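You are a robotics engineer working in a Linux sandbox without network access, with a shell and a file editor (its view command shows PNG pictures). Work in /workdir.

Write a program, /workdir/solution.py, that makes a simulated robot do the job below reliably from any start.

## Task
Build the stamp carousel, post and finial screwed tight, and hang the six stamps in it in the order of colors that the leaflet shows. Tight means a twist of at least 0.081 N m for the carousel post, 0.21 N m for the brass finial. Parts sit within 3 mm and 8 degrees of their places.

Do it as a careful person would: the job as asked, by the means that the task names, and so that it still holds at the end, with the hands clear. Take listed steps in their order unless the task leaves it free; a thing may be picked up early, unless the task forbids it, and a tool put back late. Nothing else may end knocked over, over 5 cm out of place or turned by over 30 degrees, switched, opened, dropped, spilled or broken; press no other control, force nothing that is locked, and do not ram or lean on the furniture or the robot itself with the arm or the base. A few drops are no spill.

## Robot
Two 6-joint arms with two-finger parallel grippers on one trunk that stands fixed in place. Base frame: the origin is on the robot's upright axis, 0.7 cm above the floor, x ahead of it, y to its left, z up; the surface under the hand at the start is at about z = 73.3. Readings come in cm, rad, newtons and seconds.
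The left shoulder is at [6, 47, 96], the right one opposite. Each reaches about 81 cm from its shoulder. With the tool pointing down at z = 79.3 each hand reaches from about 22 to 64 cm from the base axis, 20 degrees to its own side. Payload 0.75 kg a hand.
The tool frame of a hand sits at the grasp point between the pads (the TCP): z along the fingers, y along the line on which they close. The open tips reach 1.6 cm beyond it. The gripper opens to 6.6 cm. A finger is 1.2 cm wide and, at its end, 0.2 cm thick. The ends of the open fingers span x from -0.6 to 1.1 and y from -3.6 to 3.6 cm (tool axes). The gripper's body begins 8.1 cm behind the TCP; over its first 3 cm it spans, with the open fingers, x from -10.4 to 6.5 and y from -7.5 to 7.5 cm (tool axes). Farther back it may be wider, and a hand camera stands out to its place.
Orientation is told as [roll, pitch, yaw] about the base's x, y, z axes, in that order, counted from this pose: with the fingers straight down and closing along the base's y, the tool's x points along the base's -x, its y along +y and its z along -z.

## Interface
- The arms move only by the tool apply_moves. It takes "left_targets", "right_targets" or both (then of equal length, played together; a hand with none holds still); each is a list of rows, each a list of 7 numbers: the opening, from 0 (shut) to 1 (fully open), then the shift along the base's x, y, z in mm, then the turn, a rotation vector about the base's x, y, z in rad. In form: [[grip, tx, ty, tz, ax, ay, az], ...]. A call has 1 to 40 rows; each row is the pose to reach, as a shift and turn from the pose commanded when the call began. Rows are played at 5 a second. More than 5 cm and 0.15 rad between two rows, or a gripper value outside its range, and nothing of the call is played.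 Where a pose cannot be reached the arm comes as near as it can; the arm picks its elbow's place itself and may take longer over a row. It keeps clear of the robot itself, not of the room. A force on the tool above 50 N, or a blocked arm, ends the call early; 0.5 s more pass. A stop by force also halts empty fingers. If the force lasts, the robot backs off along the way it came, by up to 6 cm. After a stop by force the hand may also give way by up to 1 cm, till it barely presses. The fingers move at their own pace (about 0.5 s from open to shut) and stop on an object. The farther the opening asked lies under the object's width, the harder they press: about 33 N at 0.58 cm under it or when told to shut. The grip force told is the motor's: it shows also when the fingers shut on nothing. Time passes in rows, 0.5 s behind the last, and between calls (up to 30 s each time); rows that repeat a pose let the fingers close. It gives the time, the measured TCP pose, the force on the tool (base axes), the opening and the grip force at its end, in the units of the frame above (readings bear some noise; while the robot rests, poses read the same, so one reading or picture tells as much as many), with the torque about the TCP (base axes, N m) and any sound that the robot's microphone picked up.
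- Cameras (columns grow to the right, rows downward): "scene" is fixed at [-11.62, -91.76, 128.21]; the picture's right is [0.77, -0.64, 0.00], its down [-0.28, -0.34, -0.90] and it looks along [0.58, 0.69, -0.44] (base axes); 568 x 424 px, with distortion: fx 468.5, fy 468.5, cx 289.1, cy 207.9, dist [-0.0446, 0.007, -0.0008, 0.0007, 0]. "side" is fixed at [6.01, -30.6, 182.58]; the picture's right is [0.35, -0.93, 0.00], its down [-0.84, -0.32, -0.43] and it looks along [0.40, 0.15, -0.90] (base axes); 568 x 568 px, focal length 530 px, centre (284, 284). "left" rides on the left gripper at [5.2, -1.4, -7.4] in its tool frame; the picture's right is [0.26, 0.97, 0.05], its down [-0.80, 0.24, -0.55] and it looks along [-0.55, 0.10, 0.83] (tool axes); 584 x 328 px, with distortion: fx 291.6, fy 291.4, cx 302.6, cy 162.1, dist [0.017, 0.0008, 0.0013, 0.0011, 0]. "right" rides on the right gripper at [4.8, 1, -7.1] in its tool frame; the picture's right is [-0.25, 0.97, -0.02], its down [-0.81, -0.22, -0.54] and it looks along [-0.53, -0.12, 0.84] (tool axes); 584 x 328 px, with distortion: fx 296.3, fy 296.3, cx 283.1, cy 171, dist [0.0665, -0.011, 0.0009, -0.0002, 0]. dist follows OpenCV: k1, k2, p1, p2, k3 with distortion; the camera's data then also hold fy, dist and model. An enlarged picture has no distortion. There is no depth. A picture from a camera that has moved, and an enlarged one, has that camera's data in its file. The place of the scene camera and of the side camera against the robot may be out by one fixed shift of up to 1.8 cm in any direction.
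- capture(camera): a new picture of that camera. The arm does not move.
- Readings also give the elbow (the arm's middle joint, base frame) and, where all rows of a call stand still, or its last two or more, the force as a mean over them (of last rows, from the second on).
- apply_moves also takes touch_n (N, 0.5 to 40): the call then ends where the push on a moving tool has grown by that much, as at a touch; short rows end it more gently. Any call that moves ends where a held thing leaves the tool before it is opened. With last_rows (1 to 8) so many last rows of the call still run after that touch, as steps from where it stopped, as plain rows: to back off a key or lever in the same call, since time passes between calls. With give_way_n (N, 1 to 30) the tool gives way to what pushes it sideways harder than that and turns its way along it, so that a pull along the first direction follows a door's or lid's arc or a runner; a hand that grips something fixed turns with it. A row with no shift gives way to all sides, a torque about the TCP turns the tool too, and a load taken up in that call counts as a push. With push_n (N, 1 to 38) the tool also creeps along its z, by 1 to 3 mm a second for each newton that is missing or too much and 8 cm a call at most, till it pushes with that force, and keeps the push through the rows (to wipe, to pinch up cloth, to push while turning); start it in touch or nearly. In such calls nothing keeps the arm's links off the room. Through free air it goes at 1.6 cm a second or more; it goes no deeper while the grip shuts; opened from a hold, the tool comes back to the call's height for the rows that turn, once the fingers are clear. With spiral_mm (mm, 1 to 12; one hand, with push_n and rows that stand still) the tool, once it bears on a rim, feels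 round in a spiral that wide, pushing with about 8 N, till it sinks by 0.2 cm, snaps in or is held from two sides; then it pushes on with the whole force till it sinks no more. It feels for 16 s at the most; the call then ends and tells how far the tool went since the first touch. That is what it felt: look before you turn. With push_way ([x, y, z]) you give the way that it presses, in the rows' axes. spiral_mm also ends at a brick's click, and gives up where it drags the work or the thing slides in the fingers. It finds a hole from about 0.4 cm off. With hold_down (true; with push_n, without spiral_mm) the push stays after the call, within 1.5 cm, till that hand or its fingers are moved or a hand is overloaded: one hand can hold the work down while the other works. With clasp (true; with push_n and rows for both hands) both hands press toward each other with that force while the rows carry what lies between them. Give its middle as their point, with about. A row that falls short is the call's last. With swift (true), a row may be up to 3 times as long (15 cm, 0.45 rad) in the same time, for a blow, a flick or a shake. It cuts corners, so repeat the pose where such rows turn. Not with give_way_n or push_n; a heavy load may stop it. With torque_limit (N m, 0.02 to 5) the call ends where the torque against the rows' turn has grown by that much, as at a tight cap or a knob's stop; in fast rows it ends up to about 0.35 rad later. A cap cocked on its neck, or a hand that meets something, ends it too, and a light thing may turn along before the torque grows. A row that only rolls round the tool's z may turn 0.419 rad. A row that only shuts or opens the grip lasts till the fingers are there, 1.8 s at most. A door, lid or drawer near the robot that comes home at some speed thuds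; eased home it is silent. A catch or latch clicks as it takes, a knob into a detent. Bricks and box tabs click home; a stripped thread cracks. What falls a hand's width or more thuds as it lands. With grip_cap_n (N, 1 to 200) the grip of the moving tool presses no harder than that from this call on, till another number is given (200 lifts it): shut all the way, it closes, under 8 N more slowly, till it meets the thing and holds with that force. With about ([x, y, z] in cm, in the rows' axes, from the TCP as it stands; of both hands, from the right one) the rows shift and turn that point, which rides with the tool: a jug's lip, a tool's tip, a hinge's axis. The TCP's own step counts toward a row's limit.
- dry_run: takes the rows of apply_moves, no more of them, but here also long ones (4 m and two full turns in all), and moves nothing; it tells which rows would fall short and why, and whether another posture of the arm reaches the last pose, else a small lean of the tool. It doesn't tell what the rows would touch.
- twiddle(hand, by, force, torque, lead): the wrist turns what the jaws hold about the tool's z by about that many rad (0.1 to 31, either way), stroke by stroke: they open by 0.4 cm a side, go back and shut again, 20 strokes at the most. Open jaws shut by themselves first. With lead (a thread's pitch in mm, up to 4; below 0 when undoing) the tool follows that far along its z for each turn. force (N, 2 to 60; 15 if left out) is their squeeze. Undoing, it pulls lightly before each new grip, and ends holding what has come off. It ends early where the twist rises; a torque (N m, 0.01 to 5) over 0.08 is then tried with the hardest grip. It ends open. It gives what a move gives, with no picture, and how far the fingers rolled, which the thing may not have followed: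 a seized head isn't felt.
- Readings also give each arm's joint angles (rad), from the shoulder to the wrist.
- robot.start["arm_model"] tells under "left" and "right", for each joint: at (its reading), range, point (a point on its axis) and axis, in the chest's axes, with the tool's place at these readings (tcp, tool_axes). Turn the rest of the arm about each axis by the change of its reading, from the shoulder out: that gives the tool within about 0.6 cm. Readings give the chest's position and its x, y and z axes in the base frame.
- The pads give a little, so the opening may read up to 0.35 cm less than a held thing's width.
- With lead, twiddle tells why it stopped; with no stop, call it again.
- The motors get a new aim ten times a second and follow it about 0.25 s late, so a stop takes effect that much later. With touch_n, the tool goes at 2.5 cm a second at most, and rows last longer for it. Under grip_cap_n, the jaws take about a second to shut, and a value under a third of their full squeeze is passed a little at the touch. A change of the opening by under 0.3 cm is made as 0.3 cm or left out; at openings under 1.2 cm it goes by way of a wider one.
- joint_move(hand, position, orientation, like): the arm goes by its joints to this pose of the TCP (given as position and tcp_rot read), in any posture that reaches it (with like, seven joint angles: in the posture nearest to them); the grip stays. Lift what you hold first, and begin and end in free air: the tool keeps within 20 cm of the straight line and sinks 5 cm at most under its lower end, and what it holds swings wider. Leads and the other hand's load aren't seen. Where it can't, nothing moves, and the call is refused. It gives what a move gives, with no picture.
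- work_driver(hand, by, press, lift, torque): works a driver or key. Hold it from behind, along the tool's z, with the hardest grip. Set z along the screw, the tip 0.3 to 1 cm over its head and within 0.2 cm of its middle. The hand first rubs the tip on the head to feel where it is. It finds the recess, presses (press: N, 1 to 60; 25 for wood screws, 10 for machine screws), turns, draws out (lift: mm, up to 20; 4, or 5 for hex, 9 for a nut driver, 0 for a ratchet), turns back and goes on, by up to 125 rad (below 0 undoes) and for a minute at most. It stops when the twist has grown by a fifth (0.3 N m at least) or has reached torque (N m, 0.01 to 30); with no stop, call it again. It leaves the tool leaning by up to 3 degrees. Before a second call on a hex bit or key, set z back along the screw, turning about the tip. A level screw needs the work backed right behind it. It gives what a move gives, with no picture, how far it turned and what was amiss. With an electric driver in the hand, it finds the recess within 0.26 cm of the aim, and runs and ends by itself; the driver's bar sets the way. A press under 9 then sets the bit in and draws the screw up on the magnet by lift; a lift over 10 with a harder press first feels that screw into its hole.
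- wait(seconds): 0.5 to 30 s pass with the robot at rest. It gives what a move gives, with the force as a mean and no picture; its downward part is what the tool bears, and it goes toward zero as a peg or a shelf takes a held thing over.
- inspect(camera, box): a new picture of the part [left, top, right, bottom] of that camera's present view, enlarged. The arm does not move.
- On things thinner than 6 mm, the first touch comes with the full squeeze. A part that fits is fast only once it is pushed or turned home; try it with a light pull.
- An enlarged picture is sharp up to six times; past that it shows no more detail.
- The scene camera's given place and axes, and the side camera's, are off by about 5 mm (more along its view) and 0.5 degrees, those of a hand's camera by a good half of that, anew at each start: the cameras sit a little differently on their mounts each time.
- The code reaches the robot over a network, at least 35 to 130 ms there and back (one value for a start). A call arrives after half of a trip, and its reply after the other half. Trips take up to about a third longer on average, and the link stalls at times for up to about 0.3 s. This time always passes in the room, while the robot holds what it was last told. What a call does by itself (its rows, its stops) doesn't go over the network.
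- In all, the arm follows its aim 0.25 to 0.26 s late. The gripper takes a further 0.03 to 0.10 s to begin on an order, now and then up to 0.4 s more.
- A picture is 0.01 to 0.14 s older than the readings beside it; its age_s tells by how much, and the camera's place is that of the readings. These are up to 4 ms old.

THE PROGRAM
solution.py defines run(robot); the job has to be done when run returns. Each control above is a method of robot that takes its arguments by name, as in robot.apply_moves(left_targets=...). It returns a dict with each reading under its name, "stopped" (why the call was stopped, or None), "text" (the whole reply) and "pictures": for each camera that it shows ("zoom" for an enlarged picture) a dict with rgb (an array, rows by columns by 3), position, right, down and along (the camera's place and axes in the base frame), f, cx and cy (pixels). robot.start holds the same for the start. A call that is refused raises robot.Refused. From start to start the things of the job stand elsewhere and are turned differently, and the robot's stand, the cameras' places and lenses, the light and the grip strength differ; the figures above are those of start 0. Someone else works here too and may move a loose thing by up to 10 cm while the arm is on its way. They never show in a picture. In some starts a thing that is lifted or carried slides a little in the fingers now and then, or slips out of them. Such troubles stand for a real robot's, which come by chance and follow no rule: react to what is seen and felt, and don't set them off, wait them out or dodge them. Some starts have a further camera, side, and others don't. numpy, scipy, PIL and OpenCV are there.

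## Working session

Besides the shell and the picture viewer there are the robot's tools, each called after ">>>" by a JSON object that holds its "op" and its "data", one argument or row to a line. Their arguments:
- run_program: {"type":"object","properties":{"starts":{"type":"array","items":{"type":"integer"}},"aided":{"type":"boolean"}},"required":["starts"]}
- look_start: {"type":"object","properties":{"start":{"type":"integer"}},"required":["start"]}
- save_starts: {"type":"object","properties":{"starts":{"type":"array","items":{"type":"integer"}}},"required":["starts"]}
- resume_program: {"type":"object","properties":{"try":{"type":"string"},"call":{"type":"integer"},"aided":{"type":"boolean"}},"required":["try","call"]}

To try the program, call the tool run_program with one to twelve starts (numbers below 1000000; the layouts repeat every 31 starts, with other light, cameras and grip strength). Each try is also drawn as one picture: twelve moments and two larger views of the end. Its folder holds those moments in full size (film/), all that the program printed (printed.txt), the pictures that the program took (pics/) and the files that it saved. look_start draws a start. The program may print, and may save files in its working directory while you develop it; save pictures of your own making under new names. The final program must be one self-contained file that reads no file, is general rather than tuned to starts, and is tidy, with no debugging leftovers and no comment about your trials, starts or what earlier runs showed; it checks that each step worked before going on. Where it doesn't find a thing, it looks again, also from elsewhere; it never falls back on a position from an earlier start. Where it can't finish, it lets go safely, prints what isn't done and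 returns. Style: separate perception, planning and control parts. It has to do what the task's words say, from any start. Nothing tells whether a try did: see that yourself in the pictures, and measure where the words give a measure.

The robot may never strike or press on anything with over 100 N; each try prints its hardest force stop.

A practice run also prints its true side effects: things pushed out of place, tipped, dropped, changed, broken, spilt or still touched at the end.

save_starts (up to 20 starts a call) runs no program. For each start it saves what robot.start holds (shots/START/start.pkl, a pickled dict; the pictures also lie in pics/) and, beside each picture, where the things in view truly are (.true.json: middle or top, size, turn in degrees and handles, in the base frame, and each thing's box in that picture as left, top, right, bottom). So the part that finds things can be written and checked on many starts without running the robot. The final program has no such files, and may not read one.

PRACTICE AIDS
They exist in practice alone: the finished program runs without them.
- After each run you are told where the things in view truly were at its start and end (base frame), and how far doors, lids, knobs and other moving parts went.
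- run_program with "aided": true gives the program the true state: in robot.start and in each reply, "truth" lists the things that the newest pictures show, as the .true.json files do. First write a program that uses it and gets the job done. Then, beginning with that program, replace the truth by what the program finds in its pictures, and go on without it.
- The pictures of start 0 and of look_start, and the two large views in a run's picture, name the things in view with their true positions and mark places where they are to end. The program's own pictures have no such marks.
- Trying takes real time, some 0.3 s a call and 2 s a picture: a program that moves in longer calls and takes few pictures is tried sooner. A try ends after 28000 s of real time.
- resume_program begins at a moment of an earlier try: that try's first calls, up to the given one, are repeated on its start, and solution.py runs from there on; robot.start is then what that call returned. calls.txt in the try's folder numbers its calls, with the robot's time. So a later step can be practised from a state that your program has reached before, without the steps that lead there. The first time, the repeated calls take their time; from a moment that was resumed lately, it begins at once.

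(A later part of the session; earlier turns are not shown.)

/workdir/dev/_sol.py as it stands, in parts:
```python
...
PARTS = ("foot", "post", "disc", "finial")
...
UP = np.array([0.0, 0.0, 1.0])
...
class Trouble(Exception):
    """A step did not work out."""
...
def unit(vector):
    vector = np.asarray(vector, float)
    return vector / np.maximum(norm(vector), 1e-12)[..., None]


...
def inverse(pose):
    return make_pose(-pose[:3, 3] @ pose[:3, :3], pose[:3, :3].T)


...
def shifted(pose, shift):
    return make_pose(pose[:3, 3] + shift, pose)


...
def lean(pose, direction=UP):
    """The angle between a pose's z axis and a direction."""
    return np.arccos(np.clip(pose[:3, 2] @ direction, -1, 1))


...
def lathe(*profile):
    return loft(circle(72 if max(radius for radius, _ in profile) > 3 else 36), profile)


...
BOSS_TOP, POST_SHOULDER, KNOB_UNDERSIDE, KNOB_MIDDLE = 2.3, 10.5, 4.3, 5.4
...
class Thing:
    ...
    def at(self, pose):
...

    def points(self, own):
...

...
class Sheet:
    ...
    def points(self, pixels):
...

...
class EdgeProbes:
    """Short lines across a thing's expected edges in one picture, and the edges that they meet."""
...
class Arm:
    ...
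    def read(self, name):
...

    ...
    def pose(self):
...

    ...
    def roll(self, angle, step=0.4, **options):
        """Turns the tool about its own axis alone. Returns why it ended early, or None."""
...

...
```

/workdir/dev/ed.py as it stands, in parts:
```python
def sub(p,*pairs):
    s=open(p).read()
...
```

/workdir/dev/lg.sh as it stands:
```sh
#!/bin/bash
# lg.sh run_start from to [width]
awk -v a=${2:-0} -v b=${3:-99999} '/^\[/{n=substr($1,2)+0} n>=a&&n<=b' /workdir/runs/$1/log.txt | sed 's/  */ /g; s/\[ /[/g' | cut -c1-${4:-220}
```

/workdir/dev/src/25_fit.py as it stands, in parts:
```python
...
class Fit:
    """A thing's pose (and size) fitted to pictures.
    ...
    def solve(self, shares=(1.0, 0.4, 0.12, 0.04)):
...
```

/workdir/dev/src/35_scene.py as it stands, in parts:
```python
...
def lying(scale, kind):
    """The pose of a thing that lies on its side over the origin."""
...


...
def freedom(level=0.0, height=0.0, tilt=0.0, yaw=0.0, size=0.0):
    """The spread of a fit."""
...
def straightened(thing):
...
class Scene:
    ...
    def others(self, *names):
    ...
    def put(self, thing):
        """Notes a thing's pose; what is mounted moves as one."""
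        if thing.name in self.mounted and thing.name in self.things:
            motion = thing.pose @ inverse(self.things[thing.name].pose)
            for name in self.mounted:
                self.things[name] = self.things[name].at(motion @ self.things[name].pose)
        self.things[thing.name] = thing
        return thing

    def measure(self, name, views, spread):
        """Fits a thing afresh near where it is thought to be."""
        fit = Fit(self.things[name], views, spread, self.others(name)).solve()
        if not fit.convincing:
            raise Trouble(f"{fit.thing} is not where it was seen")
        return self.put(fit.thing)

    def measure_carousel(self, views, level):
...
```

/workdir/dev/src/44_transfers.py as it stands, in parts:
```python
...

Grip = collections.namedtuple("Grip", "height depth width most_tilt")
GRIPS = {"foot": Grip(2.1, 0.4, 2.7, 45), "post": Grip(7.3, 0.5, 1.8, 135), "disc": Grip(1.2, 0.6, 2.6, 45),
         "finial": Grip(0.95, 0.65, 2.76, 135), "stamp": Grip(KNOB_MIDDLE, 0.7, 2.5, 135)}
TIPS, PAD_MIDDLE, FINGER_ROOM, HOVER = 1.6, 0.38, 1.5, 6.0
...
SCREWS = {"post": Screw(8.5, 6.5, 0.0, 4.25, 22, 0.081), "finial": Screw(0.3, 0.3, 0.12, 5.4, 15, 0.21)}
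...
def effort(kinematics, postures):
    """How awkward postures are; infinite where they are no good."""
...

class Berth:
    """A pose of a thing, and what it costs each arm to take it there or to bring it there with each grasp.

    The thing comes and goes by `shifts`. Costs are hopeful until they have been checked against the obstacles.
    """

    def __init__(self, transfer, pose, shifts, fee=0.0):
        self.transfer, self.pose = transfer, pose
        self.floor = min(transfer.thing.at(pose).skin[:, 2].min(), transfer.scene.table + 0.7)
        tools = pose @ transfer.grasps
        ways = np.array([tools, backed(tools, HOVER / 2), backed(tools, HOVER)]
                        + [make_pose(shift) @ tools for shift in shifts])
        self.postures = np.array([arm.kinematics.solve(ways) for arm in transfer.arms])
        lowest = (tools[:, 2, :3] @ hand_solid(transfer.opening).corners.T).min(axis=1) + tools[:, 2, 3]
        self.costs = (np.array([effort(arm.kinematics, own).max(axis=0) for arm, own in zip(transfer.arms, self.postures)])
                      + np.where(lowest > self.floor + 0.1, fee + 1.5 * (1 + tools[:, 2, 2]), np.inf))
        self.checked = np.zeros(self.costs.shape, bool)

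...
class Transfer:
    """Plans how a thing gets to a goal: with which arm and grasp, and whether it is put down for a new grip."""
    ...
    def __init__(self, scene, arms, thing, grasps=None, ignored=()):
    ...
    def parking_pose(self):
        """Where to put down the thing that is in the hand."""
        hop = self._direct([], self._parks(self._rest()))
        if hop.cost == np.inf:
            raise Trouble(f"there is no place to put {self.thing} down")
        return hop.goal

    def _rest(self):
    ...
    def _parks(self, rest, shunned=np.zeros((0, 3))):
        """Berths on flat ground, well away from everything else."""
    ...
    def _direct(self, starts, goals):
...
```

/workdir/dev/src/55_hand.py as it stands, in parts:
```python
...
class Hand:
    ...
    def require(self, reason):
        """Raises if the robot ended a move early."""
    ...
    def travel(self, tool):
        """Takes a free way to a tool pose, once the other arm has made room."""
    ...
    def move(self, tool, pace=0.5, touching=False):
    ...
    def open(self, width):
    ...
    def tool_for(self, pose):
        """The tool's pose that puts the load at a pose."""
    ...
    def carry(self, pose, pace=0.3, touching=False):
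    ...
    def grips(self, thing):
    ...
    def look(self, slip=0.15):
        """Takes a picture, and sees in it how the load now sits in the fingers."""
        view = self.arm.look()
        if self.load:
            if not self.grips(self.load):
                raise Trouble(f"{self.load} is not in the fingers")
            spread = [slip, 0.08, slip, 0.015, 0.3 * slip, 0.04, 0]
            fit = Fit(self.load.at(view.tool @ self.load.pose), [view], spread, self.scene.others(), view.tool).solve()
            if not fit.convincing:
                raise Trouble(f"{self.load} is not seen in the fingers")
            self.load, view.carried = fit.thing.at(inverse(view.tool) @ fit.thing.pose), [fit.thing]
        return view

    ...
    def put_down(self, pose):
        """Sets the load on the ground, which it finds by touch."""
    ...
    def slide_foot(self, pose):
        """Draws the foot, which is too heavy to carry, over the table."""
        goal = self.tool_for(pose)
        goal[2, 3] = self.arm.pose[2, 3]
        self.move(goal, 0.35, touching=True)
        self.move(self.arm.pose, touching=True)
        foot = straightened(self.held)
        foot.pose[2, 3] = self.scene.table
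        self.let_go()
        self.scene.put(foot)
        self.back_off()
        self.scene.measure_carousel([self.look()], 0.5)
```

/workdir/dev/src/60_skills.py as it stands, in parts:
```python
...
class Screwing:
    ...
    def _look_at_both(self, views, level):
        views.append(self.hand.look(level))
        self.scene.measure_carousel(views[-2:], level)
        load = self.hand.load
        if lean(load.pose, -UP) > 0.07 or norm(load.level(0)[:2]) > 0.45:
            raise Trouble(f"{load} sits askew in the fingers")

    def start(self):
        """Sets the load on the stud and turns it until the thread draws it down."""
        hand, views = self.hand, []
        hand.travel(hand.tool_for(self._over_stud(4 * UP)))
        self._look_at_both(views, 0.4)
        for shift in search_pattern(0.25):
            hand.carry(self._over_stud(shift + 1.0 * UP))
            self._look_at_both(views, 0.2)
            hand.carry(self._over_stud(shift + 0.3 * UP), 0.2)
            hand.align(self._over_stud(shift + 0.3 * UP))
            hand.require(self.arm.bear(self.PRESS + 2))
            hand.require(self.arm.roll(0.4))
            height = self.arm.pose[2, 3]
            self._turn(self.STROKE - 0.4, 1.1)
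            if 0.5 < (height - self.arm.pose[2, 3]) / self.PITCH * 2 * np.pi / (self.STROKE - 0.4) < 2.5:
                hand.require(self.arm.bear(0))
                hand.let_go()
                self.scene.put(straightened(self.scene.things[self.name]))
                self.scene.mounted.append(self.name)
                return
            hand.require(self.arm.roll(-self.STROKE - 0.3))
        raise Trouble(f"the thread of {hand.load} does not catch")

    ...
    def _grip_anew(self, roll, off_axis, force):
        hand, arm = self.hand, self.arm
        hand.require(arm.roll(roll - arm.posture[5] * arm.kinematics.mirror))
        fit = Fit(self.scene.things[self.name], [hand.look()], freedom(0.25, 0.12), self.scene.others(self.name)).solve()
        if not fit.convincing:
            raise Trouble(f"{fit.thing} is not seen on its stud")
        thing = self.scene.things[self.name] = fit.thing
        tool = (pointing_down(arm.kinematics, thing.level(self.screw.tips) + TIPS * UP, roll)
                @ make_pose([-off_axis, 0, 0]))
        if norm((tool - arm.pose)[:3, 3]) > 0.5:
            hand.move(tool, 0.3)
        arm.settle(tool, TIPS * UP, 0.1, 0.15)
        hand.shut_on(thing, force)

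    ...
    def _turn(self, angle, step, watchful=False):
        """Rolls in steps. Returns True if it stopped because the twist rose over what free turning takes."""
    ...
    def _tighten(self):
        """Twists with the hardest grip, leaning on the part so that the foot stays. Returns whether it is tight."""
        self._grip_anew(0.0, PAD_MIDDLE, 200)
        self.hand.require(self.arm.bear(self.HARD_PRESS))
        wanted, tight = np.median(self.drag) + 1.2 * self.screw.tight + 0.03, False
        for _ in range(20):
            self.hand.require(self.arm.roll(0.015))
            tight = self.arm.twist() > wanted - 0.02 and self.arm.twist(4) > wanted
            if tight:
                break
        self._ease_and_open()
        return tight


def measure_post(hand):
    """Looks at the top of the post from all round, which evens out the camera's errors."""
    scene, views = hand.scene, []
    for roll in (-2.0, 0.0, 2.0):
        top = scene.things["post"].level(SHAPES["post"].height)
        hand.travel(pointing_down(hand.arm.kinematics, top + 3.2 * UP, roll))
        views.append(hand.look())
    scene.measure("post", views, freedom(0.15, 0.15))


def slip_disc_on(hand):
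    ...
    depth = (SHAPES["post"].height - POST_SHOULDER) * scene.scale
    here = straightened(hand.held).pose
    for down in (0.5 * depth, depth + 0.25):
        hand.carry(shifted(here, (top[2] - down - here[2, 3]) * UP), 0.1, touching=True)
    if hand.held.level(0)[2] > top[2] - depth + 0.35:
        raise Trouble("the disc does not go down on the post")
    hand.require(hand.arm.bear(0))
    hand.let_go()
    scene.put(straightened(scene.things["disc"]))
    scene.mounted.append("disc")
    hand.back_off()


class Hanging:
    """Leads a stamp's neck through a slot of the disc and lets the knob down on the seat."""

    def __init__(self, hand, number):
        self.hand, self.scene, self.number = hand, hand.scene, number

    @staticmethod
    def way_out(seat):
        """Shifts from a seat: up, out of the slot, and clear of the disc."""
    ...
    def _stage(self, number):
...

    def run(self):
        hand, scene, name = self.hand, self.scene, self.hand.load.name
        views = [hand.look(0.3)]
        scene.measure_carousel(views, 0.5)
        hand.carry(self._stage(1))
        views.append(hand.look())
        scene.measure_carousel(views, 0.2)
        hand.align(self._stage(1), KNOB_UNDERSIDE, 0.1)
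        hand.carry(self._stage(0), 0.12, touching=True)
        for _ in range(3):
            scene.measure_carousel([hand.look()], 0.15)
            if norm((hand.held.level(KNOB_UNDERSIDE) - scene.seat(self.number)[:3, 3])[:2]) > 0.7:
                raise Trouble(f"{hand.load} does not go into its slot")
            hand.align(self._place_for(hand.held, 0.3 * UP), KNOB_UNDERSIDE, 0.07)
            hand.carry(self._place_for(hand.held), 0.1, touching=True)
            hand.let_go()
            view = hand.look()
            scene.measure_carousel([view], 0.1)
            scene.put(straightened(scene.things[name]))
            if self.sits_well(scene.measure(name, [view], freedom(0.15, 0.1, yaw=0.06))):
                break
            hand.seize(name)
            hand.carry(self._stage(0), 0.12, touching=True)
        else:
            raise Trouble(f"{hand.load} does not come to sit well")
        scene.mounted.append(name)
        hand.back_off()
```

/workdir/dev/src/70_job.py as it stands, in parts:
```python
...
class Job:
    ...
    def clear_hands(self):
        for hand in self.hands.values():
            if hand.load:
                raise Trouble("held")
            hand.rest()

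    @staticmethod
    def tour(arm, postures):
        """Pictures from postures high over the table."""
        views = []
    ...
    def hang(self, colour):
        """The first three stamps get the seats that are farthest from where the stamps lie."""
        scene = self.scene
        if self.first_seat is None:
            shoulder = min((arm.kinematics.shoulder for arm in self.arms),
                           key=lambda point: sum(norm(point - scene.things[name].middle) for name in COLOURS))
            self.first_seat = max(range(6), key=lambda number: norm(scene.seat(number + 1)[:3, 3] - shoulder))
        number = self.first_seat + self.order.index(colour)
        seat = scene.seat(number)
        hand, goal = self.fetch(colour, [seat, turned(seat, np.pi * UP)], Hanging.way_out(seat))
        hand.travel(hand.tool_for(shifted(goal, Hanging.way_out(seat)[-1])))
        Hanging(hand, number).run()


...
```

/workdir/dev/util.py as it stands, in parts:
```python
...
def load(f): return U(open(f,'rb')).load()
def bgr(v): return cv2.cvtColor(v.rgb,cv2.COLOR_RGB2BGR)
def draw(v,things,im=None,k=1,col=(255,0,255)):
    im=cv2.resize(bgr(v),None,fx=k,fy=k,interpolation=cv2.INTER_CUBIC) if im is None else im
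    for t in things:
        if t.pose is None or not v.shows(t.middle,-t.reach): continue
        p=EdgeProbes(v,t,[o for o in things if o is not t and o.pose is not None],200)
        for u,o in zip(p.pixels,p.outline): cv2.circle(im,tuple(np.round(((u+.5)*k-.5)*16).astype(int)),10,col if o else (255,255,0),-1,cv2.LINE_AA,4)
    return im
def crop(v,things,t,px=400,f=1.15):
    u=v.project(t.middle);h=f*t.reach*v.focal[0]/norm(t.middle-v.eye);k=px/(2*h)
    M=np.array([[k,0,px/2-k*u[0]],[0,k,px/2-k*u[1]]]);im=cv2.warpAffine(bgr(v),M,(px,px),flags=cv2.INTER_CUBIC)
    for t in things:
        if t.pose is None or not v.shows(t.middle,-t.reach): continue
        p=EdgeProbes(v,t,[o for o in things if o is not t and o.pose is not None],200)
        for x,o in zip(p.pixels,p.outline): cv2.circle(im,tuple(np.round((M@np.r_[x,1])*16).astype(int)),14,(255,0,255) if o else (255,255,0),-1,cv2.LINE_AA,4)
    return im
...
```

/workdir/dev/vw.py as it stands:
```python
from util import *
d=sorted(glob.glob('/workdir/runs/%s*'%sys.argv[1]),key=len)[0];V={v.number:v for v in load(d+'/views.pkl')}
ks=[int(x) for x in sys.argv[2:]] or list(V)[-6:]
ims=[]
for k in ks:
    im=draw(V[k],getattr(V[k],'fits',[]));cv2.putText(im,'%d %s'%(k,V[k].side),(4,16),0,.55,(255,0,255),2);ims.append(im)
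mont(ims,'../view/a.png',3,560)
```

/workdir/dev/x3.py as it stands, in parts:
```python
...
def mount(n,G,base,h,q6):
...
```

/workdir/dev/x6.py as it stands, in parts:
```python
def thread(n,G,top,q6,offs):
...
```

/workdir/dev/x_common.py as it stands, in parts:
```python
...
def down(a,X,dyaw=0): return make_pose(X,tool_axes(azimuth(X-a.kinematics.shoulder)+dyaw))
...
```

View /workdir/view/a.png

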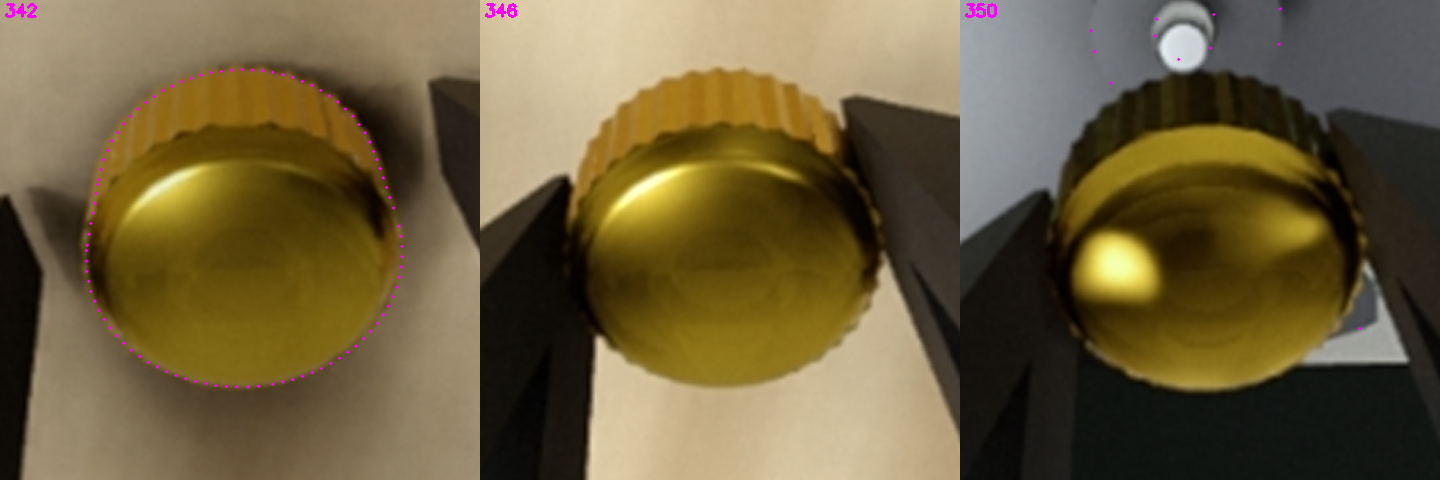

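```bash
cd /workdir/dev && cat > e.py <<'E'
from ed import *
sub('src/44_transfers.py',
('''"height depth width most_tilt")
GRIPS = {"foot": Grip(2.1, 0.4, 2.7, 45), "post": Grip(7.3, 0.5, 1.8, 135), "disc": Grip(1.2, 0.6, 2.6, 45),
         "finial": Grip(0.95, 0.65, 2.76, 135), "stamp": Grip(KNOB_MIDDLE, 0.7, 2.5, 135)}''',
'''"height depth width most_tilt swing")
GRIPS = {"foot": Grip(2.1, 0.4, 2.7, 45, 0.0), "post": Grip(7.3, 0.5, 1.8, 135, 0.3),
         "disc": Grip(1.2, 0.6, 2.6, 45, 0.3), "finial": Grip(0.95, 0.65, 2.76, 135, 0.06),
         "stamp": Grip(KNOB_MIDDLE, 0.7, 2.5, 135, 0.3)}'''),
('''        """Where to put down the thing that is in the hand."""
        hop = self._direct([], self._parks(self._rest()))
        if hop.cost == np.inf:
            raise Trouble(f"there is no place to put {self.thing} down")
        return hop.goal
''','''        """Where to put down the thing that is in the hand, well away from the carousel."""
        shunned = self.scene.things["foot"].points(lathe((14, 0))[0])
        for rest in [np.eye(4)] + ([lying(self.thing.scale, self.thing.kind)] if self.thing.kind != "disc" else []):
            hop = self._direct([], self._parks(rest, shunned))
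            if hop.cost < np.inf:
                return hop.goal
        raise Trouble(f"there is no place to put {self.thing} down")
'''))
s=open('src/25_fit.py').read()
s+='''def refit(guess, views, spread, others, axes=np.eye(3)):
    """A fit near the guess, or one from a wider search if that is clearly better."""
    fit = Fit(guess, views, spread, others, axes).solve()
    if fit.quality < 0.6:
        wide = Fit(guess, views, 3 * np.array(spread), others, axes).solve((1.0, 0.4, 0.12, 0.04, 0.015))
        if wide.evidence > max(fit.evidence + 0.08, 0.25):
            return wide
    return fit


'''
open('src/25_fit.py','w').write(s)
sub('src/35_scene.py',('fit = Fit(self.things[name], views, spread, self.others(name)).solve()','fit = refit(self.things[name], views, spread, self.others(name))'))
sub('src/55_hand.py',
('''0.015, 0.3 * slip, 0.04, 0]
            fit = Fit(self.load.at(view.tool @ self.load.pose), [view], spread, self.scene.others(), view.tool).solve()
''','''0.015, GRIPS[self.load.kind].swing * slip, 0.04, 0]
            fit = refit(self.load.at(view.tool @ self.load.pose), [view], spread, self.scene.others(), view.tool)
'''),
('self.scene.measure_carousel([self.look()], 0.5)','self.scene.measure_carousel([self.look()], 0.8)'))
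sub('src/60_skills.py',
('lean(load.pose, -UP) > 0.07','lean(load.pose, -UP) > 0.1'),
('''"""Sets the load on the stud and turns it until the thread draws it down."""''','''"""Sets the load on the stud and turns it, until a light pull shows that the thread holds it."""'''),
('''            hand.require(self.arm.roll(0.4))
            height = self.arm.pose[2, 3]
            self._turn(self.STROKE - 0.4, 1.1)
            if 0.5 < (height - self.arm.pose[2, 3]) / self.PITCH * 2 * np.pi / (self.STROKE - 0.4) < 2.5:
''','''            self._turn(self.STROKE, 1.2)
            turned_in = self.arm.pose
            hand.move(shifted(turned_in, 0.8 * UP), 0.15, touching=True)
            if self.arm.pose[2, 3] < turned_in[2, 3] + 0.25:
'''),
('''            hand.require(self.arm.roll(-self.STROKE - 0.3))
''','''            hand.move(shifted(turned_in, 1.5 * UP), 0.3)
            hand.require(self.arm.roll(-self.STROKE))
'''))
sub('src/70_job.py',
('''        for hand in self.hands.values():
            if hand.load:
                raise Trouble("held")
            hand.rest()
''','''        for hand in self.hands.values():
            if hand.load and not hand.grips(hand.load):
                hand.load = None
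            if hand.load:
                grasp = inverse(hand.load.pose)[None]
                hand.put_down(Transfer(self.scene, [hand.arm], hand.held, grasp).parking_pose())
            hand.rest()
'''))
sub('util.py',("def draw(v,things,im=None,k=1,col=(255,0,255)):\n","def draw(v,things,im=None,k=1,col=(255,0,255)):\n    v.carried=[]\n"),("def crop(v,things,t,px=400,f=1.15):\n","def crop(v,things,t,px=400,f=1.15):\n    v.carried=[]\n"))
E
python3 e.py; echo 021_start4/ck_334.pkl > resume.txt; ./build.sh h_log.py h2.py
```

```text
2138 /workdir/solution.py
```

>>> {"op": "resume_program", "data": {
  "try": "021_start4",
  "call": 334,
  "aided": true
}}

```text
start 4: the program ran to its end; ended at 1271 s after 553 calls; force stops 0; side effects: none; picture: runs/022_start4/film.png
truly, at the start (base frame, cm): carousel foot middle [46.1, -9.4, 76.1], turned 108.0 degrees; stamp holder disc middle [46.1, -43.6, 75.9], turned 42.0 degrees; white office stamp middle [49.8, 17.0, 78.5], turned 34.0 degrees; yellow office stamp middle [30.0, 26.6, 78.5], turned -141.0 degrees; green office stamp middle [42.1, 11.6, 78.5], turned -73.0 degrees; blue office stamp middle [48.5, 26.6, 78.5], turned 177.0 degrees; red office stamp middle [42.7, 19.1, 78.5], turned -30.0 degrees; black office stamp middle [27.9, 19.5, 78.5], turned -1.0 degrees; carousel post middle [32.1, -32.2, 81.5], turned 63.0 degrees; brass finial middle [34.9, -39.9, 76.1], turned -29.0 degrees; stamp board middle [39.4, 22.0, 74.8], turned -50.0 degrees; carousel leaflet middle [69.4, -7.9, 87.8], turned -89.0 degrees; carousel board middle [38.9, -42.8, 75.3], turned -101.0 degrees
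truly, at the end (base frame, cm): carousel foot middle [32.6, -5.1, 76.1], turned 101.0 degrees; stamp holder disc middle [32.6, -5.0, 88.2], turned 90.0 degrees; white office stamp middle [49.8, 17.0, 78.5], turned 34.0 degrees; yellow office stamp middle [30.0, 26.6, 78.5], turned -141.0 degrees; green office stamp middle [51.9, 36.8, 77.9], turned 178.0 degrees; blue office stamp middle [48.5, 26.6, 78.5], turned 177.0 degrees; red office stamp middle [42.7, 19.1, 78.5], turned -30.0 degrees; black office stamp middle [27.9, 19.5, 78.5], turned -1.0 degrees; carousel post middle [32.6, -5.1, 83.3], turned 29.0 degrees; brass finial middle [32.6, -5.1, 90.0], turned -8.0 degrees; carousel board middle [38.9, -42.8, 75.3], turned -101.0 degrees; stamp board middle [39.4, 22.0, 74.8], turned -50.0 degrees
Trouble: the disc is not where it was seen.
Trouble: the disc is not where it was seen.
Trouble: the disc is not where it was seen.
Trouble: the disc is not where it was seen.
Trouble: the disc is not where it was seen.
Stopped: 5 tries went wrong.
left: ['hang the green stamp', 'hang the yellow stamp', 'hang the white stamp', 'hang the black stamp', 'hang the red stamp', 'hang the blue stamp']
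```

```bash
cd /workdir/dev; d=$(ls -d ../runs/022*); ./lg.sh $(basename $d) 346 9999 170 | grep -v "move err\| go \|settle True\|bear 0" | head -120
```

```text
[347] fit q0.96 s0.7 finial p[34.43 -40.25 79.85] lean[0.56 0.27] yaw0 s0.994 d [0.2 -0.2 -0.5] vsT [-2 -1 -1] Tyaw -29 tilt 0
[347] in hand [0.13 -0.02 0.98] [-0.2 -0.1 -57.3] w 2.64
[351] fit q0.82 s0.7 finial p[33.06 -4.65 93.22] lean[1.01 0.83] yaw-180 s0.994 d [0.2 0.2 -2. ] vsT [2 -1 -1] Tyaw 150 tilt 0
[351] in hand [0.15 -0.03 1.18] [1. -0.5 -57.3] w 2.64
[351] fit q0.41 s0.4 disc p[33.22 -4.63 87.33] lean[0. 0.] yaw90 s0.994 d [0.7 0.6 0.3] vsT [1 -1 -1] Tyaw 97 tilt 0
[351] fit q0.76 s0.4 disc p[33.22 -4.63 87.34] lean[0. 0.] yaw97 s0.994 d [0.7 0.6 0.4] vsT [1 -1 -1] Tyaw 97 tilt 0
[354] fit q0.76 s0.7 finial p[33.16 -4.5 90.51] lean[1.09 1.16] yaw-180 s0.994 d [-0.1 0. -0.3] vsT [2 -1 -1] Tyaw 151 tilt 0
[354] in hand [0.14 -0.04 1.21] [1.2 -0.8 -57.3] w 2.64
[354] fit q0.75 s0.8 disc p[33.25 -4.65 87.33] lean[0. 0.] yaw97 s0.994 d [0.3 -0.1 -0.1] vsT [2 -1 -1] Tyaw 97 tilt 0
[360] bear 5.0 moved [-0.2 1.6 -2.9] right p[33.17 -4.58 91.72] lean[-0.41 -0.05] F[5.6 11.4 17.4] M[-0.3 0.24 -0.07] w2.64 g33
[364] turn False moved [0.9 -0.6 -0.7] 3 0 0 4 [-1.6 -1.3 10.3] foo[33.1, -4.5, 76.1]/107/0 fin[33.1, -4.4, 90.5]/-118/0
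[370] fit q0.73 s1.0 finial p[32.81 -5.11 89.53] lean[0. 0.] yaw-88 s0.994 d [-0.8 -2.3 -0.4] vsT [2 -1 0] Tyaw -118 tilt 0
[374] shut -0.07 right p[32.66 -5.16 91.42] lean[-0.18 -0.4 ] F[5.2 7. 0.3] M[0.3 -0.11 0. ] w2.67 g16
[375] bear 3.0 moved [-0. 0.3 0. ] right p[32.66 -5.13 91.42] lean[0. -0.41] F[-5.5 -10.1 0.5] M[0.17 -0.2 0.01] w2.67 g16
[379] turn False moved [0.2 -1.8 -0.9] 4 2 6 4 [-0.7 -3.4 -0.5] foo[32.6, -5.1, 76.1]/107/0 fin[32.6, -5.1, 90.5]/-28/0
[384] fit q0.61 s1.0 finial p[32.8 -5.29 89.43] lean[0. 0.] yaw-88 s0.994 d [-0.1 -1.8 -1.1] vsT [2 -2 -1] Tyaw -28 tilt 0
[385] shut -0.07 right p[32.69 -5.25 91.33] lean[-0.1 -0.68] F[2.1 2.2 2.4] M[-0.31 0.1 -0.02] w2.67 g13
[386] bear 3.0 moved [0.1 0.1 -0. ] right p[32.7 -5.24 91.33] lean[-0.1 -0.68] F[-2.8 -7. 7.5] M[0.24 -0.04 0.05] w2.67 g13
[390] turn False moved [0.5 -0.2 -1.5] 6 3 4 1 [8. 9.4 15.9] foo[32.6, -5.1, 76.1]/107/0 fin[32.6, -5.1, 90.4]/63/0
[395] fit q0.73 s1.0 finial p[32.78 -5.27 89.37] lean[0. 0.] yaw-88 s0.994 d [-0.2 0.2 -0.5] vsT [2 -2 0] Tyaw 62 tilt 0
[398] shut -0.04 right p[32.64 -5.34 91.43] lean[0.19 0.13] F[-1.9 -1.1 -2.8] M[-0.14 -0.01 -0.05] w2.70 g13
[399] bear 3.0 moved [-0.1 0.2 -0. ] right p[32.63 -5.32 91.43] lean[0.13 0.35] F[-5.8 -7.1 1.2] M[-0.13 -0.09 -0.01] w2.70 g13
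[403] turn False moved [1.6 -0.6 -1.2] -1 8 3 4 [4.1 5.6 4.9] foo[32.6, -5.1, 76.1]/107/0 fin[32.6, -5.1, 90.3]/153/0
[408] fit q0.65 s1.0 finial p[32.78 -5.27 89.26] lean[0. 0.] yaw-88 s0.994 d [0. 0.1 -1.1] vsT [2 -2 0] Tyaw 152 tilt 0
[411] shut -0.04 right p[32.59 -5.32 90.97] lean[0.24 -0.03] F[10.2 14.7 -0.2] M[-0.16 0.19 0.01] w2.70 g13
[412] bear 3.0 moved [0. 0.2 -0.1] right p[32.59 -5.3 90.96] lean[0.33 -0.13] F[0.7 -0.8 11.6] M[-0.32 0.24 0.03] w2.70 g12
[416] turn False moved [1.8 -0.8 -1.4] 4 1 5 4 [-5. -10.3 7.3] foo[32.6, -5.1, 76.1]/107/0 fin[32.6, -5.1, 90.2]/-117/0
[421] fit q0.66 s1.0 finial p[32.78 -5.27 89.15] lean[0. 0.] yaw-88 s0.994 d [-0. -0. -1.1] vsT [2 -2 -1] Tyaw -118 tilt 0
[424] shut -0.07 right p[32.84 -5.23 91.08] lean[0.12 -0.02] F[1.2 2.1 0.8] M[0.19 -0.09 -0.02] w2.67 g13
[425] bear 3.0 moved [0.1 -0. -0. ] right p[32.85 -5.23 91.08] lean[-0.04 0.12] F[-0.6 1.1 2.9] M[-0.41 0.01 -0.02] w2.67 g13
[444] turn False moved [-1.4 1.2 -0.6] 1 3 1 8 5 10 6* 4 4 6 4 2 5 3 2 0 2 [-4.9 -7.3 0. ] foo[32.7, -5.0, 76.1]/104/0 fin[32.6, -5.1, 90.1]/-27/0
[449] fit q0.69 s1.0 finial p[32.85 -5.1 89.03] lean[0. 0.] yaw-88 s0.994 d [0.7 1.7 -1.2] vsT [2 -1 -1] Tyaw -27 tilt 0
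[451] shut -0.04 right p[32.79 -5.16 91.01] lean[-0.23 0.36] F[3.7 6. 0.4] M[-0.14 0.13 -0.02] w2.70 g12
[452] bear 3.0 moved [-0.1 0.3 0.1] right p[32.78 -5.13 91.02] lean[-0.12 0.39] F[-5.9 -10.6 3.7] M[0.07 -0.03 -0.02] w2.67 g17
[468] turn False moved [0.3 -0.2 -1.1] 7 1 6 6 4 3 8 5 6 3 5 8 5 4 3 6 [-0.4 0.4 5.3] foo[32.7, -5.0, 76.1]/104/0 fin[32.7, -5.0, 90.0]/63/0
[473] fit q0.63 s1.0 finial p[32.86 -5.1 88.97] lean[0. 0.] yaw-88 s0.994 d [0. 0. -0.6] vsT [2 -1 0] Tyaw 63 tilt 0
[475] shut -0.04 right p[32.73 -5.15 90.96] lean[-0.37 0.2 ] F[-2.3 -6.1 0.1] M[-0.19 0.26 0.03] w2.70 g13
[476] bear 3.0 moved [0.1 0.3 -0.1] right p[32.74 -5.12 90.95] lean[-0.29 0.34] F[-5.6 -7.7 3.4] M[0.09 -0.11 0.03] w2.70 g12
[482] turn True moved [0.1 0.6 -0.2] 4 5 10 11* [1.8 3.1 6.5] foo[32.7, -5.0, 76.1]/104/0 fin[32.7, -5.0, 90.0]/12/0
[487] fit q0.71 s1.0 finial p[32.76 -5.17 89. ] lean[0. 0.] yaw-88 s0.994 d [-1. -0.8 0.3] vsT [1 -2 0] Tyaw 12 tilt 0
[492] shut -0.10 right p[32.93 -4.93 90.86] lean[0.01 0.01] F[-5. -9.4 0.1] M[0.47 -0.17 0.02] w2.64 g33
[493] bear 7.0 moved [0. 0.1 -0. ] right p[32.93 -4.92 90.86] lean[0.06 -0.02] F[1.2 2. 14.7] M[0.03 0.01 0.05] w2.64 g33
[536] turn False moved [2.9 1. -0.8] 13 14 15 19 18 21 17 25 22 23 28 33 26* 28 27 32 27* 33 31* 38 29* 36 30* 36 31* 32 31* [1.8 2.2 -5. ] foo[32.7, -5.0, 76.1]/104/0 fi
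[539] fit q0.63 s1.0 finial p[32.87 -5.09 88.96] lean[0. 0.] yaw-88 s0.994 d [1.1 0.8 -0.5] vsT [2 -1 0] Tyaw -3 tilt 0
[541] shut -0.04 right p[32.66 -5.13 90.86] lean[-0.66 -0.61] F[5.7 8.3 -0.5] M[-0.14 0.15 -0.05] w2.70 g16
[542] bear 3.0 moved [-0.1 0. 0. ] right p[32.65 -5.13 90.86] lean[-0.66 -0.61] F[-7.1 -14.7 0.9] M[0.33 -0.07 0.03] w2.70 g16
[546] turn True moved [0.2 -0.1 -0.5] 22 22* [-8.3 -15.7 0.9] foo[32.6, -5.0, 76.1]/102/0 fin[32.6, -5.0, 90.0]/-7/0
[551] fit q0.68 s1.0 finial p[32.69 -5.23 88.97] lean[0. 0.] yaw-88 s0.994 d [-1.8 -1.4 0.2] vsT [1 -2 0] Tyaw -7 tilt 0
[555] shut -0.04 right p[32.89 -4.9 90.8 ] lean[0.1 0.03] F[2.9 4.5 -0.9] M[0.24 -0.11 0.02] w2.70 g33
[556] bear 7.0 moved [-0.1 0. -0.1] right p[32.88 -4.9 90.79] lean[0.13 -0.13] F[-4.5 -6.3 9.8] M[0.17 -0.01 -0.01] w2.70 g33
[567] turn True moved [3.1 1.4 -0.1] 8 31 29* 39 36* [2.2 3.5 -3.8] foo[32.6, -5.1, 76.1]/101/0 fin[32.6, -5.1, 90.0]/-8/0
[570] STEP hang the green stamp cpu 2
[570] HOP green left tilt 33 cost 2.4 [38.02 -6.65 83.45] True
[575] fit q0.66 s0.6 green p[42.22 11.37 74.91] lean[0. 0.] yaw107 s0.994 d [0.4 0.3 -0.1] vsT [1 -2 -3] Tyaw -73 tilt 0
[579] fit q0.55 s1.3 green p[42.13 11.36 74.99] lean[0. 0.] yaw107 s0.994 d [-0.9 -0. 0.8] vsT [0 -2 -2] Tyaw -73 tilt 0
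[579] fit q0.56 s1.3 green p[42.12 11.36 75. ] lean[0. 0.] yaw107 s0.994 d [-1. -0. 0.9] vsT [0 -2 -2] Tyaw -73 tilt 0
[581] shut -0.15 left p[42.03 11.36 81.39] lean[31.9 0.97] F[-6. 10.9 3.4] M[-0.22 0.06 -0.11] w2.34 g33
[584] fit q0.68 s0.6 green p[42. 11.3 79.98] lean[1.75 0.02] yaw107 s0.994 d [1. -0.1 -0. ] vsT [2 -2 -2] Tyaw -73 tilt 0
[584] in hand [0.36 -0.02 1. ] [-33.3 -0.3 -46.6] w 2.34
[587] fit q0.63 s0.6 green p[41.62 -7.95 87.05] lean[-0.65 0.53] yaw67 s0.994 d [-1.1 0.6 0.5] vsT [0 -1 -1] Tyaw -112 tilt 2
[587] in hand [0.46 -0.03 0.88] [-32.5 -0.2 -47.2] w 2.34
[587] fit q0.00 s0.0 disc p[33.25 -4.65 87.33] lean[0. 0.] yaw97 s0.994 d [0. 0. 0.] vsT [7 4 -1] Tyaw 90 tilt 0
[587] fit q0.00 s0.0 disc p[33.25 -4.65 87.33] lean[0. 0.] yaw97 s0.994 d [0. 0. 0.] vsT [7 4 -1] Tyaw 90 tilt 0
[587] TROUBLE the disc is not where it was seen
[591] fit q0.71 s0.6 green p[53.1 36.62 75.56] lean[-0.01 -0.79] yaw-0 s0.994 d [-0. -1.2 -0.5] vsT [2 -3 -2] Tyaw -180 tilt 1
[591] in hand [0.36 0. 1. ] [-33.3 0. -46.6] w 2.34
[644] accept 1 disc [0.64 0.08 0.01]
[644] accept 6 stamp [0.66 0.57 0.54 0.54 0.48 0.46 0.27 0.19 0.18]
[644] SURVEY missing [] table 74.5 s 0.9943416918327614 
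 leaflet p[66.88 12.77 87.43] lean[0.94 -57.29] yaw1 s1.000 None 
 foot p[32.81 -4.52 74.49] lean[-0. -0.] yaw-1 s0.994 vsT [2 6 -1] Tyaw 101 tilt 0 
 post p[32.79 -5.13 76.77] lean[-0. -0.] yaw-106 s0.994 vsT [2 0 -2] Tyaw 29 tilt 0 
 disc p[32.73 -5.22 87.27] lean[0. 0.] yaw89 s0.994 vsT [1 -2 -1] Tyaw 90 tilt 0 
 finial p[32.09 -5.73 88.91] lean[-0. -0.] yaw-96 s0.994 vsT [-5 -6 -1] Tyaw -8 tilt 0 
 green p[53.43 36.58 74.28] lean[0. 0.] yaw-3 s0.994 vsT [2 -3 -3] Tyaw 178 tilt 0 
 blue p[48.73 26.28 75.02] lean[0. 0.] yaw-3 s0.994 vsT [2 -3 -1] Tyaw 177 tilt 0 
 red p[42.92 18.88 75.03] lean[0. 0.] yaw151 s0.994 vsT [2 -2 -1] Tyaw -30 tilt 0 
 white p[49.98 16.78 75.02] lean[0. 0.] yaw34 s0.994 vsT [2 -2 -1] Tyaw 34 tilt 0 
 black p[28.03 19.31 75.09] lean[0. 0.] yaw-1 s0.994 vsT [1 -2 -1] Tyaw -1 tilt 0 
 yellow p[30.24 26.39 75.11] lean[0. 0.] yaw39 s0.994 vsT [2 -2 -1] Tyaw -141 tilt 0
[644] HOP green left tilt 33 cost 2.3 [37.18 -7.86 83.39] True
[648] fit q0.67 s0.6 green p[53.42 36.65 74.33] lean[0. 0.] yaw-2 s0.994 d [-0.1 0.7 0.5] vsT [2 -3 -2] Tyaw 178 tilt 0
[652] fit q0.63 s1.4 green p[53.44 36.61 74.37] lean[0. 0.] yaw-2 s0.994 d [0.1 -0.3 0.4] vsT [2 -3 -2] Tyaw 178 tilt 0
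[655] shut -0.12 left p[53.48 36.77 80.78] lean[-1.55 -31.84] F[-10. 0.6 2.8] M[-0.18 0.06 -0.04] w2.37 g33
[658] fit q0.60 s0.7 green p[53.48 36.53 79.25] lean[0.59 -1.31] yaw-3 s0.994 d [-0.2 -0.9 -1.1] vsT [3 -3 -3] Tyaw 178 tilt 0
[658] fit q0.62 s0.7 green p[53.47 36.54 79.26] lean[0.87 -1.26] yaw-3 s0.994 d [-0.2 -0.8 -0.9] vsT [3 -3 -3] Tyaw 178 tilt 0
[658] in hand [0.4 0.01 1.12] [-33. 0.5 -46.8] w 2.37
[661] fit q0.46 s0.7 green p[40.66 -9.92 87.66] lean[-2.03 0.87] yaw59 s0.994 d [-0.3 0.1 0.3] vsT [1 -3 -2] Tyaw -128 tilt 2
[661] fit q0.62 s0.7 green p[40.49 -9.86 87.66] lean[-0.21 0.37] yaw53 s0.994 d [-1. 0.3 0.4] vsT [1 -2 -2] Tyaw -128 tilt 2
[661] in hand [0.46 -0.01 1.03] [-33.1 0.5 -46.8] w 2.34
[661] fit q0.00 s0.0 disc p[32.73 -5.22 87.27] lean[0. 0.] yaw89 s0.994 d [0. 0. 0.] vsT [1 -2 -1] Tyaw 90 tilt 0
[661] fit q0.00 s0.0 disc p[32.73 -5.22 87.27] lean[0. 0.] yaw89 s0.994 d [0. 0. 0.] vsT [1 -2 -1] Tyaw 90 tilt 0
[661] TROUBLE the disc is not where it was seen
[665] fit q0.53 s0.7 green p[52.11 36.76 75.5 ] lean[-0.21 -0.07] yaw-2 s0.994 d [0.1 -0.5 -0.2] vsT [2 -2 -3] Tyaw 179 tilt 1
[665] fit q0.66 s0.7 green p[52.1 36.72 75.46] lean[0.27 -0.22] yaw-3 s0.994 d [0.3 -0.9 -0.6] vsT [2 -3 -3] Tyaw 179 tilt 1
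[665] in hand [0.41 0.02 1.14] [-33.1 0.8 -46.7] w 2.34
[718] accept 1 disc [0.63 0.1 0.04]
[718] accept 6 stamp [0.63 0.56 0.53 0.5 0.49 0.39 0.23 0.18 0.17]
[718] SURVEY missing [] table 74.5 s 0.9943416918327614 
 leaflet p[66.88 12.77 87.43] lean[0.94 -57.29] yaw1 s1.000 None 
 foot p[32.81 -4.52 74.51] lean[-0. -0.] yaw-1 s0.994 vsT [2 6 -1] Tyaw 101 tilt 0 
 post p[32.79 -5.14 76.79] lean[-0. -0.] yaw-106 s0.994 vsT [2 0 -1] Tyaw 29 tilt 0 
 disc p[32.73 -5.23 87.29] lean[0. 0.] yaw89 s0.994 vsT [1 -2 -1] Tyaw 90 tilt 0 
 finial p[32.09 -5.73 88.93] lean[-0. -0.] yaw-96 s0.994 vsT [-5 -6 -1] Tyaw -8 tilt 0 
 green p[52.19 36.49 74.33] lean[0. 0.] yaw1 s0.994 vsT [2 -3 -2] Tyaw -178 tilt 0 
 blue p[48.74 26.27 74.98] lean[0. 0.] yaw-3 s0.994 vsT [2 -3 -2] Tyaw 177 tilt 0 
 white p[49.98 16.77 75.04] lean[0. 0.] yaw33 s0.994 vsT [2 -2 -1] Tyaw 34 tilt 0 
 black p[28.02 19.3 75.11] lean[0. 0.] yaw-1 s0.994 vsT [1 -2 -1] Tyaw -1 tilt 0 
 red p[42.92 18.88 75.02] lean[0. 0.] yaw-30 s0.994 vsT [2 -2 -2] Tyaw -30 tilt 0 
 yellow p[30.23 26.38 75.14] lean[0. 0.] yaw40 s0.994 vsT [2 -2 0] Tyaw -141 tilt 0
[718] HOP green left tilt 33 cost 2.3 [37.17 -7.87 83.41] True
[722] fit q0.63 s0.6 green p[52.23 36.55 74.34] lean[0. 0.] yaw2 s0.994 d [0.4 0.6 0.1] vsT [2 -3 -2] Tyaw -178 tilt 0
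[726] fit q0.57 s1.3 green p[52.23 36.53 74.36] lean[0. 0.] yaw2 s0.994 d [-0. -0.2 0.2] vsT [2 -3 -2] Tyaw -178 tilt 0
[726] fit q0.58 s1.3 green p[52.23 36.53 74.37] lean[0. 0.] yaw2 s0.994 d [-0. -0.2 0.2] vsT [2 -3 -2] Tyaw -178 tilt 0
[727] shut -0.12 left p[52.2 36.69 80.81] lean[1.09 -31.9 ] F[-1.5 2.1 5.3] M[-0.04 0.31 -0.22] w2.37 g33
[730] fit q0.62 s0.7 green p[52.14 36.49 79.3 ] lean[0.95 -1.33] yaw1 s0.994 d [-0.1 -0.6 -0.8] vsT [3 -3 -3] Tyaw -178 tilt 0
[730] in hand [0.43 0.02 1.11] [-32.9 0.7 -46.9] w 2.37
[733] fit q0.55 s0.7 green p[40.34 -9.83 87.58] lean[-0.3 0.13] yaw59 s0.994 d [-0.4 0. 0.3] vsT [1 -2 -2] Tyaw -120 tilt 2
[733] fit q0.58 s0.7 green p[40.32 -9.82 87.59] lean[-0.4 0.13] yaw57 s0.994 d [-0.7 0.1 0.4] vsT [1 -2 -2] Tyaw -120 tilt 2
[733] in hand [0.45 -0.01 1.06] [-32.8 0.5 -47. ] w 2.37
```

```bash
cd /workdir/dev && export OMP_NUM_THREADS=1 OPENBLAS_NUM_THREADS=1; python3 vw.py 022_start4 575 579 584 587 661 591
```

```text
(no output)
```

View /workdir/view/a.png

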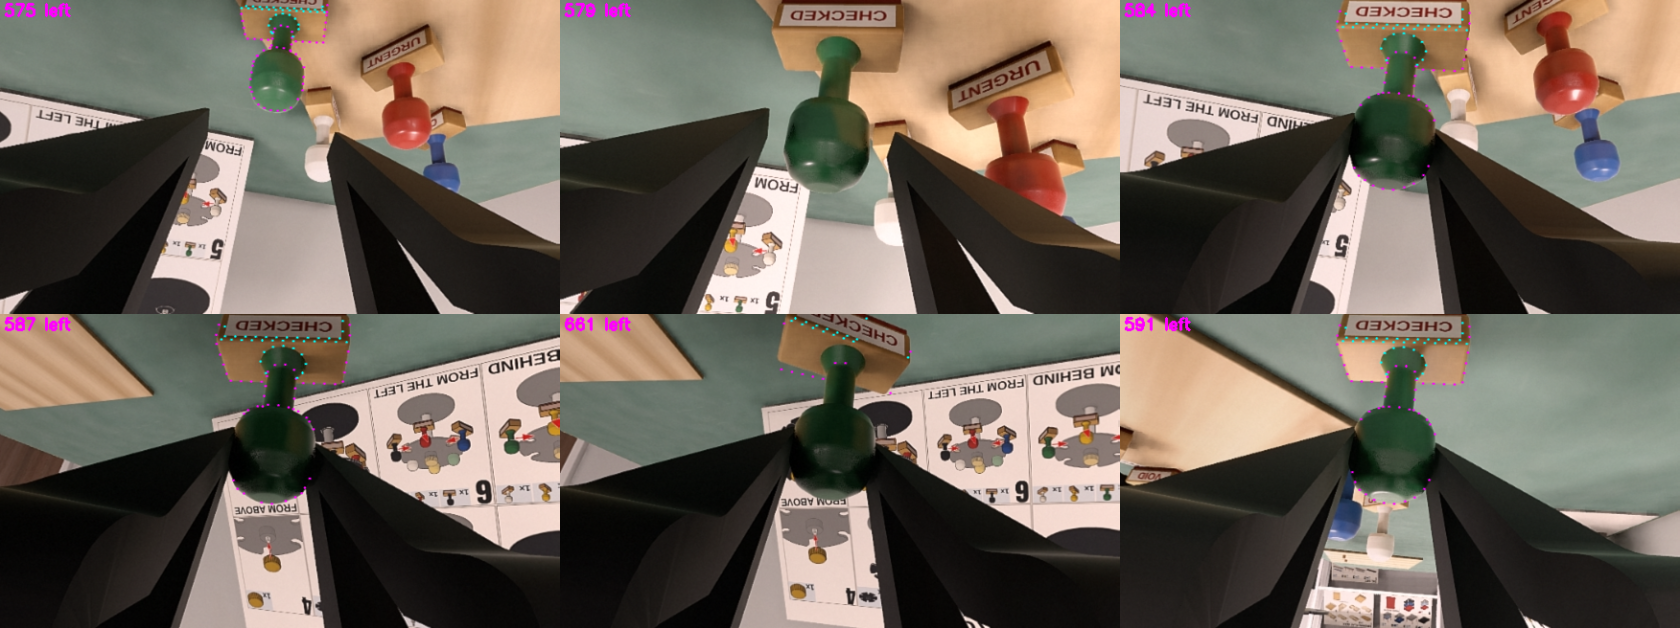

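```bash
cd /workdir/dev && cat > e.py <<'E'
from ed import *
sub('src/44_transfers.py',
('''        self.costs = (np.array([effort(arm.kinematics, own).max(axis=0) for arm, own in zip(transfer.arms, self.postures)])
                      + np.where(lowest > self.floor + 0.1, fee + 1.5 * (1 + tools[:, 2, 2]), np.inf))
''','''        self.costs = np.array([effort(arm.kinematics, own).max(axis=0) + flat_view(arm, tools)
                               for arm, own in zip(transfer.arms, self.postures)])
        self.costs += np.where(lowest > self.floor + 0.1, fee + 1.5 * (1 + tools[:, 2, 2]), np.inf)
'''),
('''class Berth:''','''def flat_view(arm, tools):
    """The cost of tool poses from which the camera sees the fingertips from the side rather than from above."""
    return 3 * np.maximum(0, 0.75 - tools[:, 2, :3] @ unit(arm.mount[:3, 3]))


class Berth:'''))
sub('src/55_hand.py',('swing * slip, 0.04, 0]','swing * slip, 0.25 * slip, 0]'))
sub('src/35_scene.py',
('''    def measure(self, name''','''    def mount(self, name):
        """Makes a thing a part of the carousel."""
        thing = straightened(self.things[name])
        if name in PARTS:
            foot = self.things["foot"]
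            self.put(foot.at(shifted(foot.pose, (thing.middle - foot.middle) * [1, 1, 0])))
        self.things[name] = thing
        self.mounted.append(name)

    def measure(self, name'''),
('''        """Notes a thing's pose; what is mounted moves as one."""
        if thing.name in self.mounted and thing.name in self.things:
            motion = thing.pose @ inverse(self.things[thing.name].pose)
''','''        """Notes a thing's pose. What is mounted moves as one, but a screwed part may run along its thread."""
        if thing.name in self.mounted and thing.name in self.things:
            motion = thing.pose @ inverse(self.things[thing.name].pose)
            motion[2, 3] *= thing.name not in SCREWS
'''))
sub('src/60_skills.py',
('''                self.scene.put(straightened(self.scene.things[self.name]))
                self.scene.mounted.append(self.name)
''','''                self.scene.mount(self.name)
'''),
('''    scene.put(straightened(scene.things["disc"]))
    scene.mounted.append("disc")
''','''    scene.mount("disc")
'''),
('''        fit = Fit(self.scene.things[self.name], [hand.look()], freedom(0.25, 0.12), self.scene.others(self.name)).solve()
        if not fit.convincing:
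            raise Trouble(f"{fit.thing} is not seen on its stud")
        thing = self.scene.things[self.name] = fit.thing
''','''        thing = self.scene.measure(self.name, [hand.look()], freedom(0.25, 0.12))
'''),
('for _ in range(20):\n            self.hand.require(self.arm.roll(0.015))','for _ in range(25):\n            self.hand.require(self.arm.roll(0.02))'),
('''        views = [hand.look(0.3)]
        scene.measure_carousel(views, 0.5)
        hand.carry(self._stage(1))
''','''        views = [self._see_disc()]
        scene.measure_carousel(views, 0.5)
        hand.travel(hand.tool_for(self._stage(2)))
        hand.carry(self._stage(1))
'''),
('''    def run(self):
        hand, scene, name = self.hand, self.scene, self.hand.load.name
''','''    def _see_disc(self):
        """A picture of the disc, taken from beside the seat or else from over it."""
        hand, scene, seat = self.hand, self.scene, self.scene.seat(self.number)
        for shift in (self.way_out(seat)[-1], 9 * UP, 10 * UP - 5 * seat[:3, 1]):
            hand.travel(hand.tool_for(shifted(self.goal, shift)))
            view = hand.look(0.3)
            if EdgeProbes(view, scene.things["disc"], scene.others("disc"), 100).share > 0.15:
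                return view
        raise Trouble("the disc cannot be seen with this grip")

    def run(self):
        hand, scene, name = self.hand, self.scene, self.hand.load.name
'''),
('''    def __init__(self, hand, number):
        self.hand, self.scene, self.number = hand, hand.scene, number
''','''    def __init__(self, hand, number, goal):
        self.hand, self.scene, self.number, self.goal = hand, hand.scene, number, goal
'''),
('''        scene.mounted.append(name)
''','''        scene.mount(name)
'''))
sub('src/70_job.py',
('''        hand.travel(hand.tool_for(shifted(goal, Hanging.way_out(seat)[-1])))
        Hanging(hand, number).run()''','''        Hanging(hand, number, goal).run()'''),
('''            measure_post(hand)
''','''            measure_post(hand)
        else:
            self.scene.measure_carousel([hand.look()], 0.6)
'''))
E
python3 e.py; ls ../runs/022_start4; tail -3 ../runs/022_start4/calls.txt;  sed -n '568,572p' ../runs/022_start4/calls.txt | cut -c1-150; echo 022_start4/ck_570.pkl > resume.txt; ./build.sh h_log.py h2.py
```

```text
calls.pkl
calls.txt
ck_335.pkl
ck_570.pkl
film
film.png
log.txt
pics
printed.txt
solution.py
views.pkl
885 1265.9 s apply_moves
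886 1267.3 s apply_moves
887 1271.3 s apply_moves
568 776.5 s apply_moves
569 777.9 s apply_moves
570 779.0 s wait
571 780.4 s apply_moves
572 784.9 s apply_moves
2161 /workdir/solution.py
```

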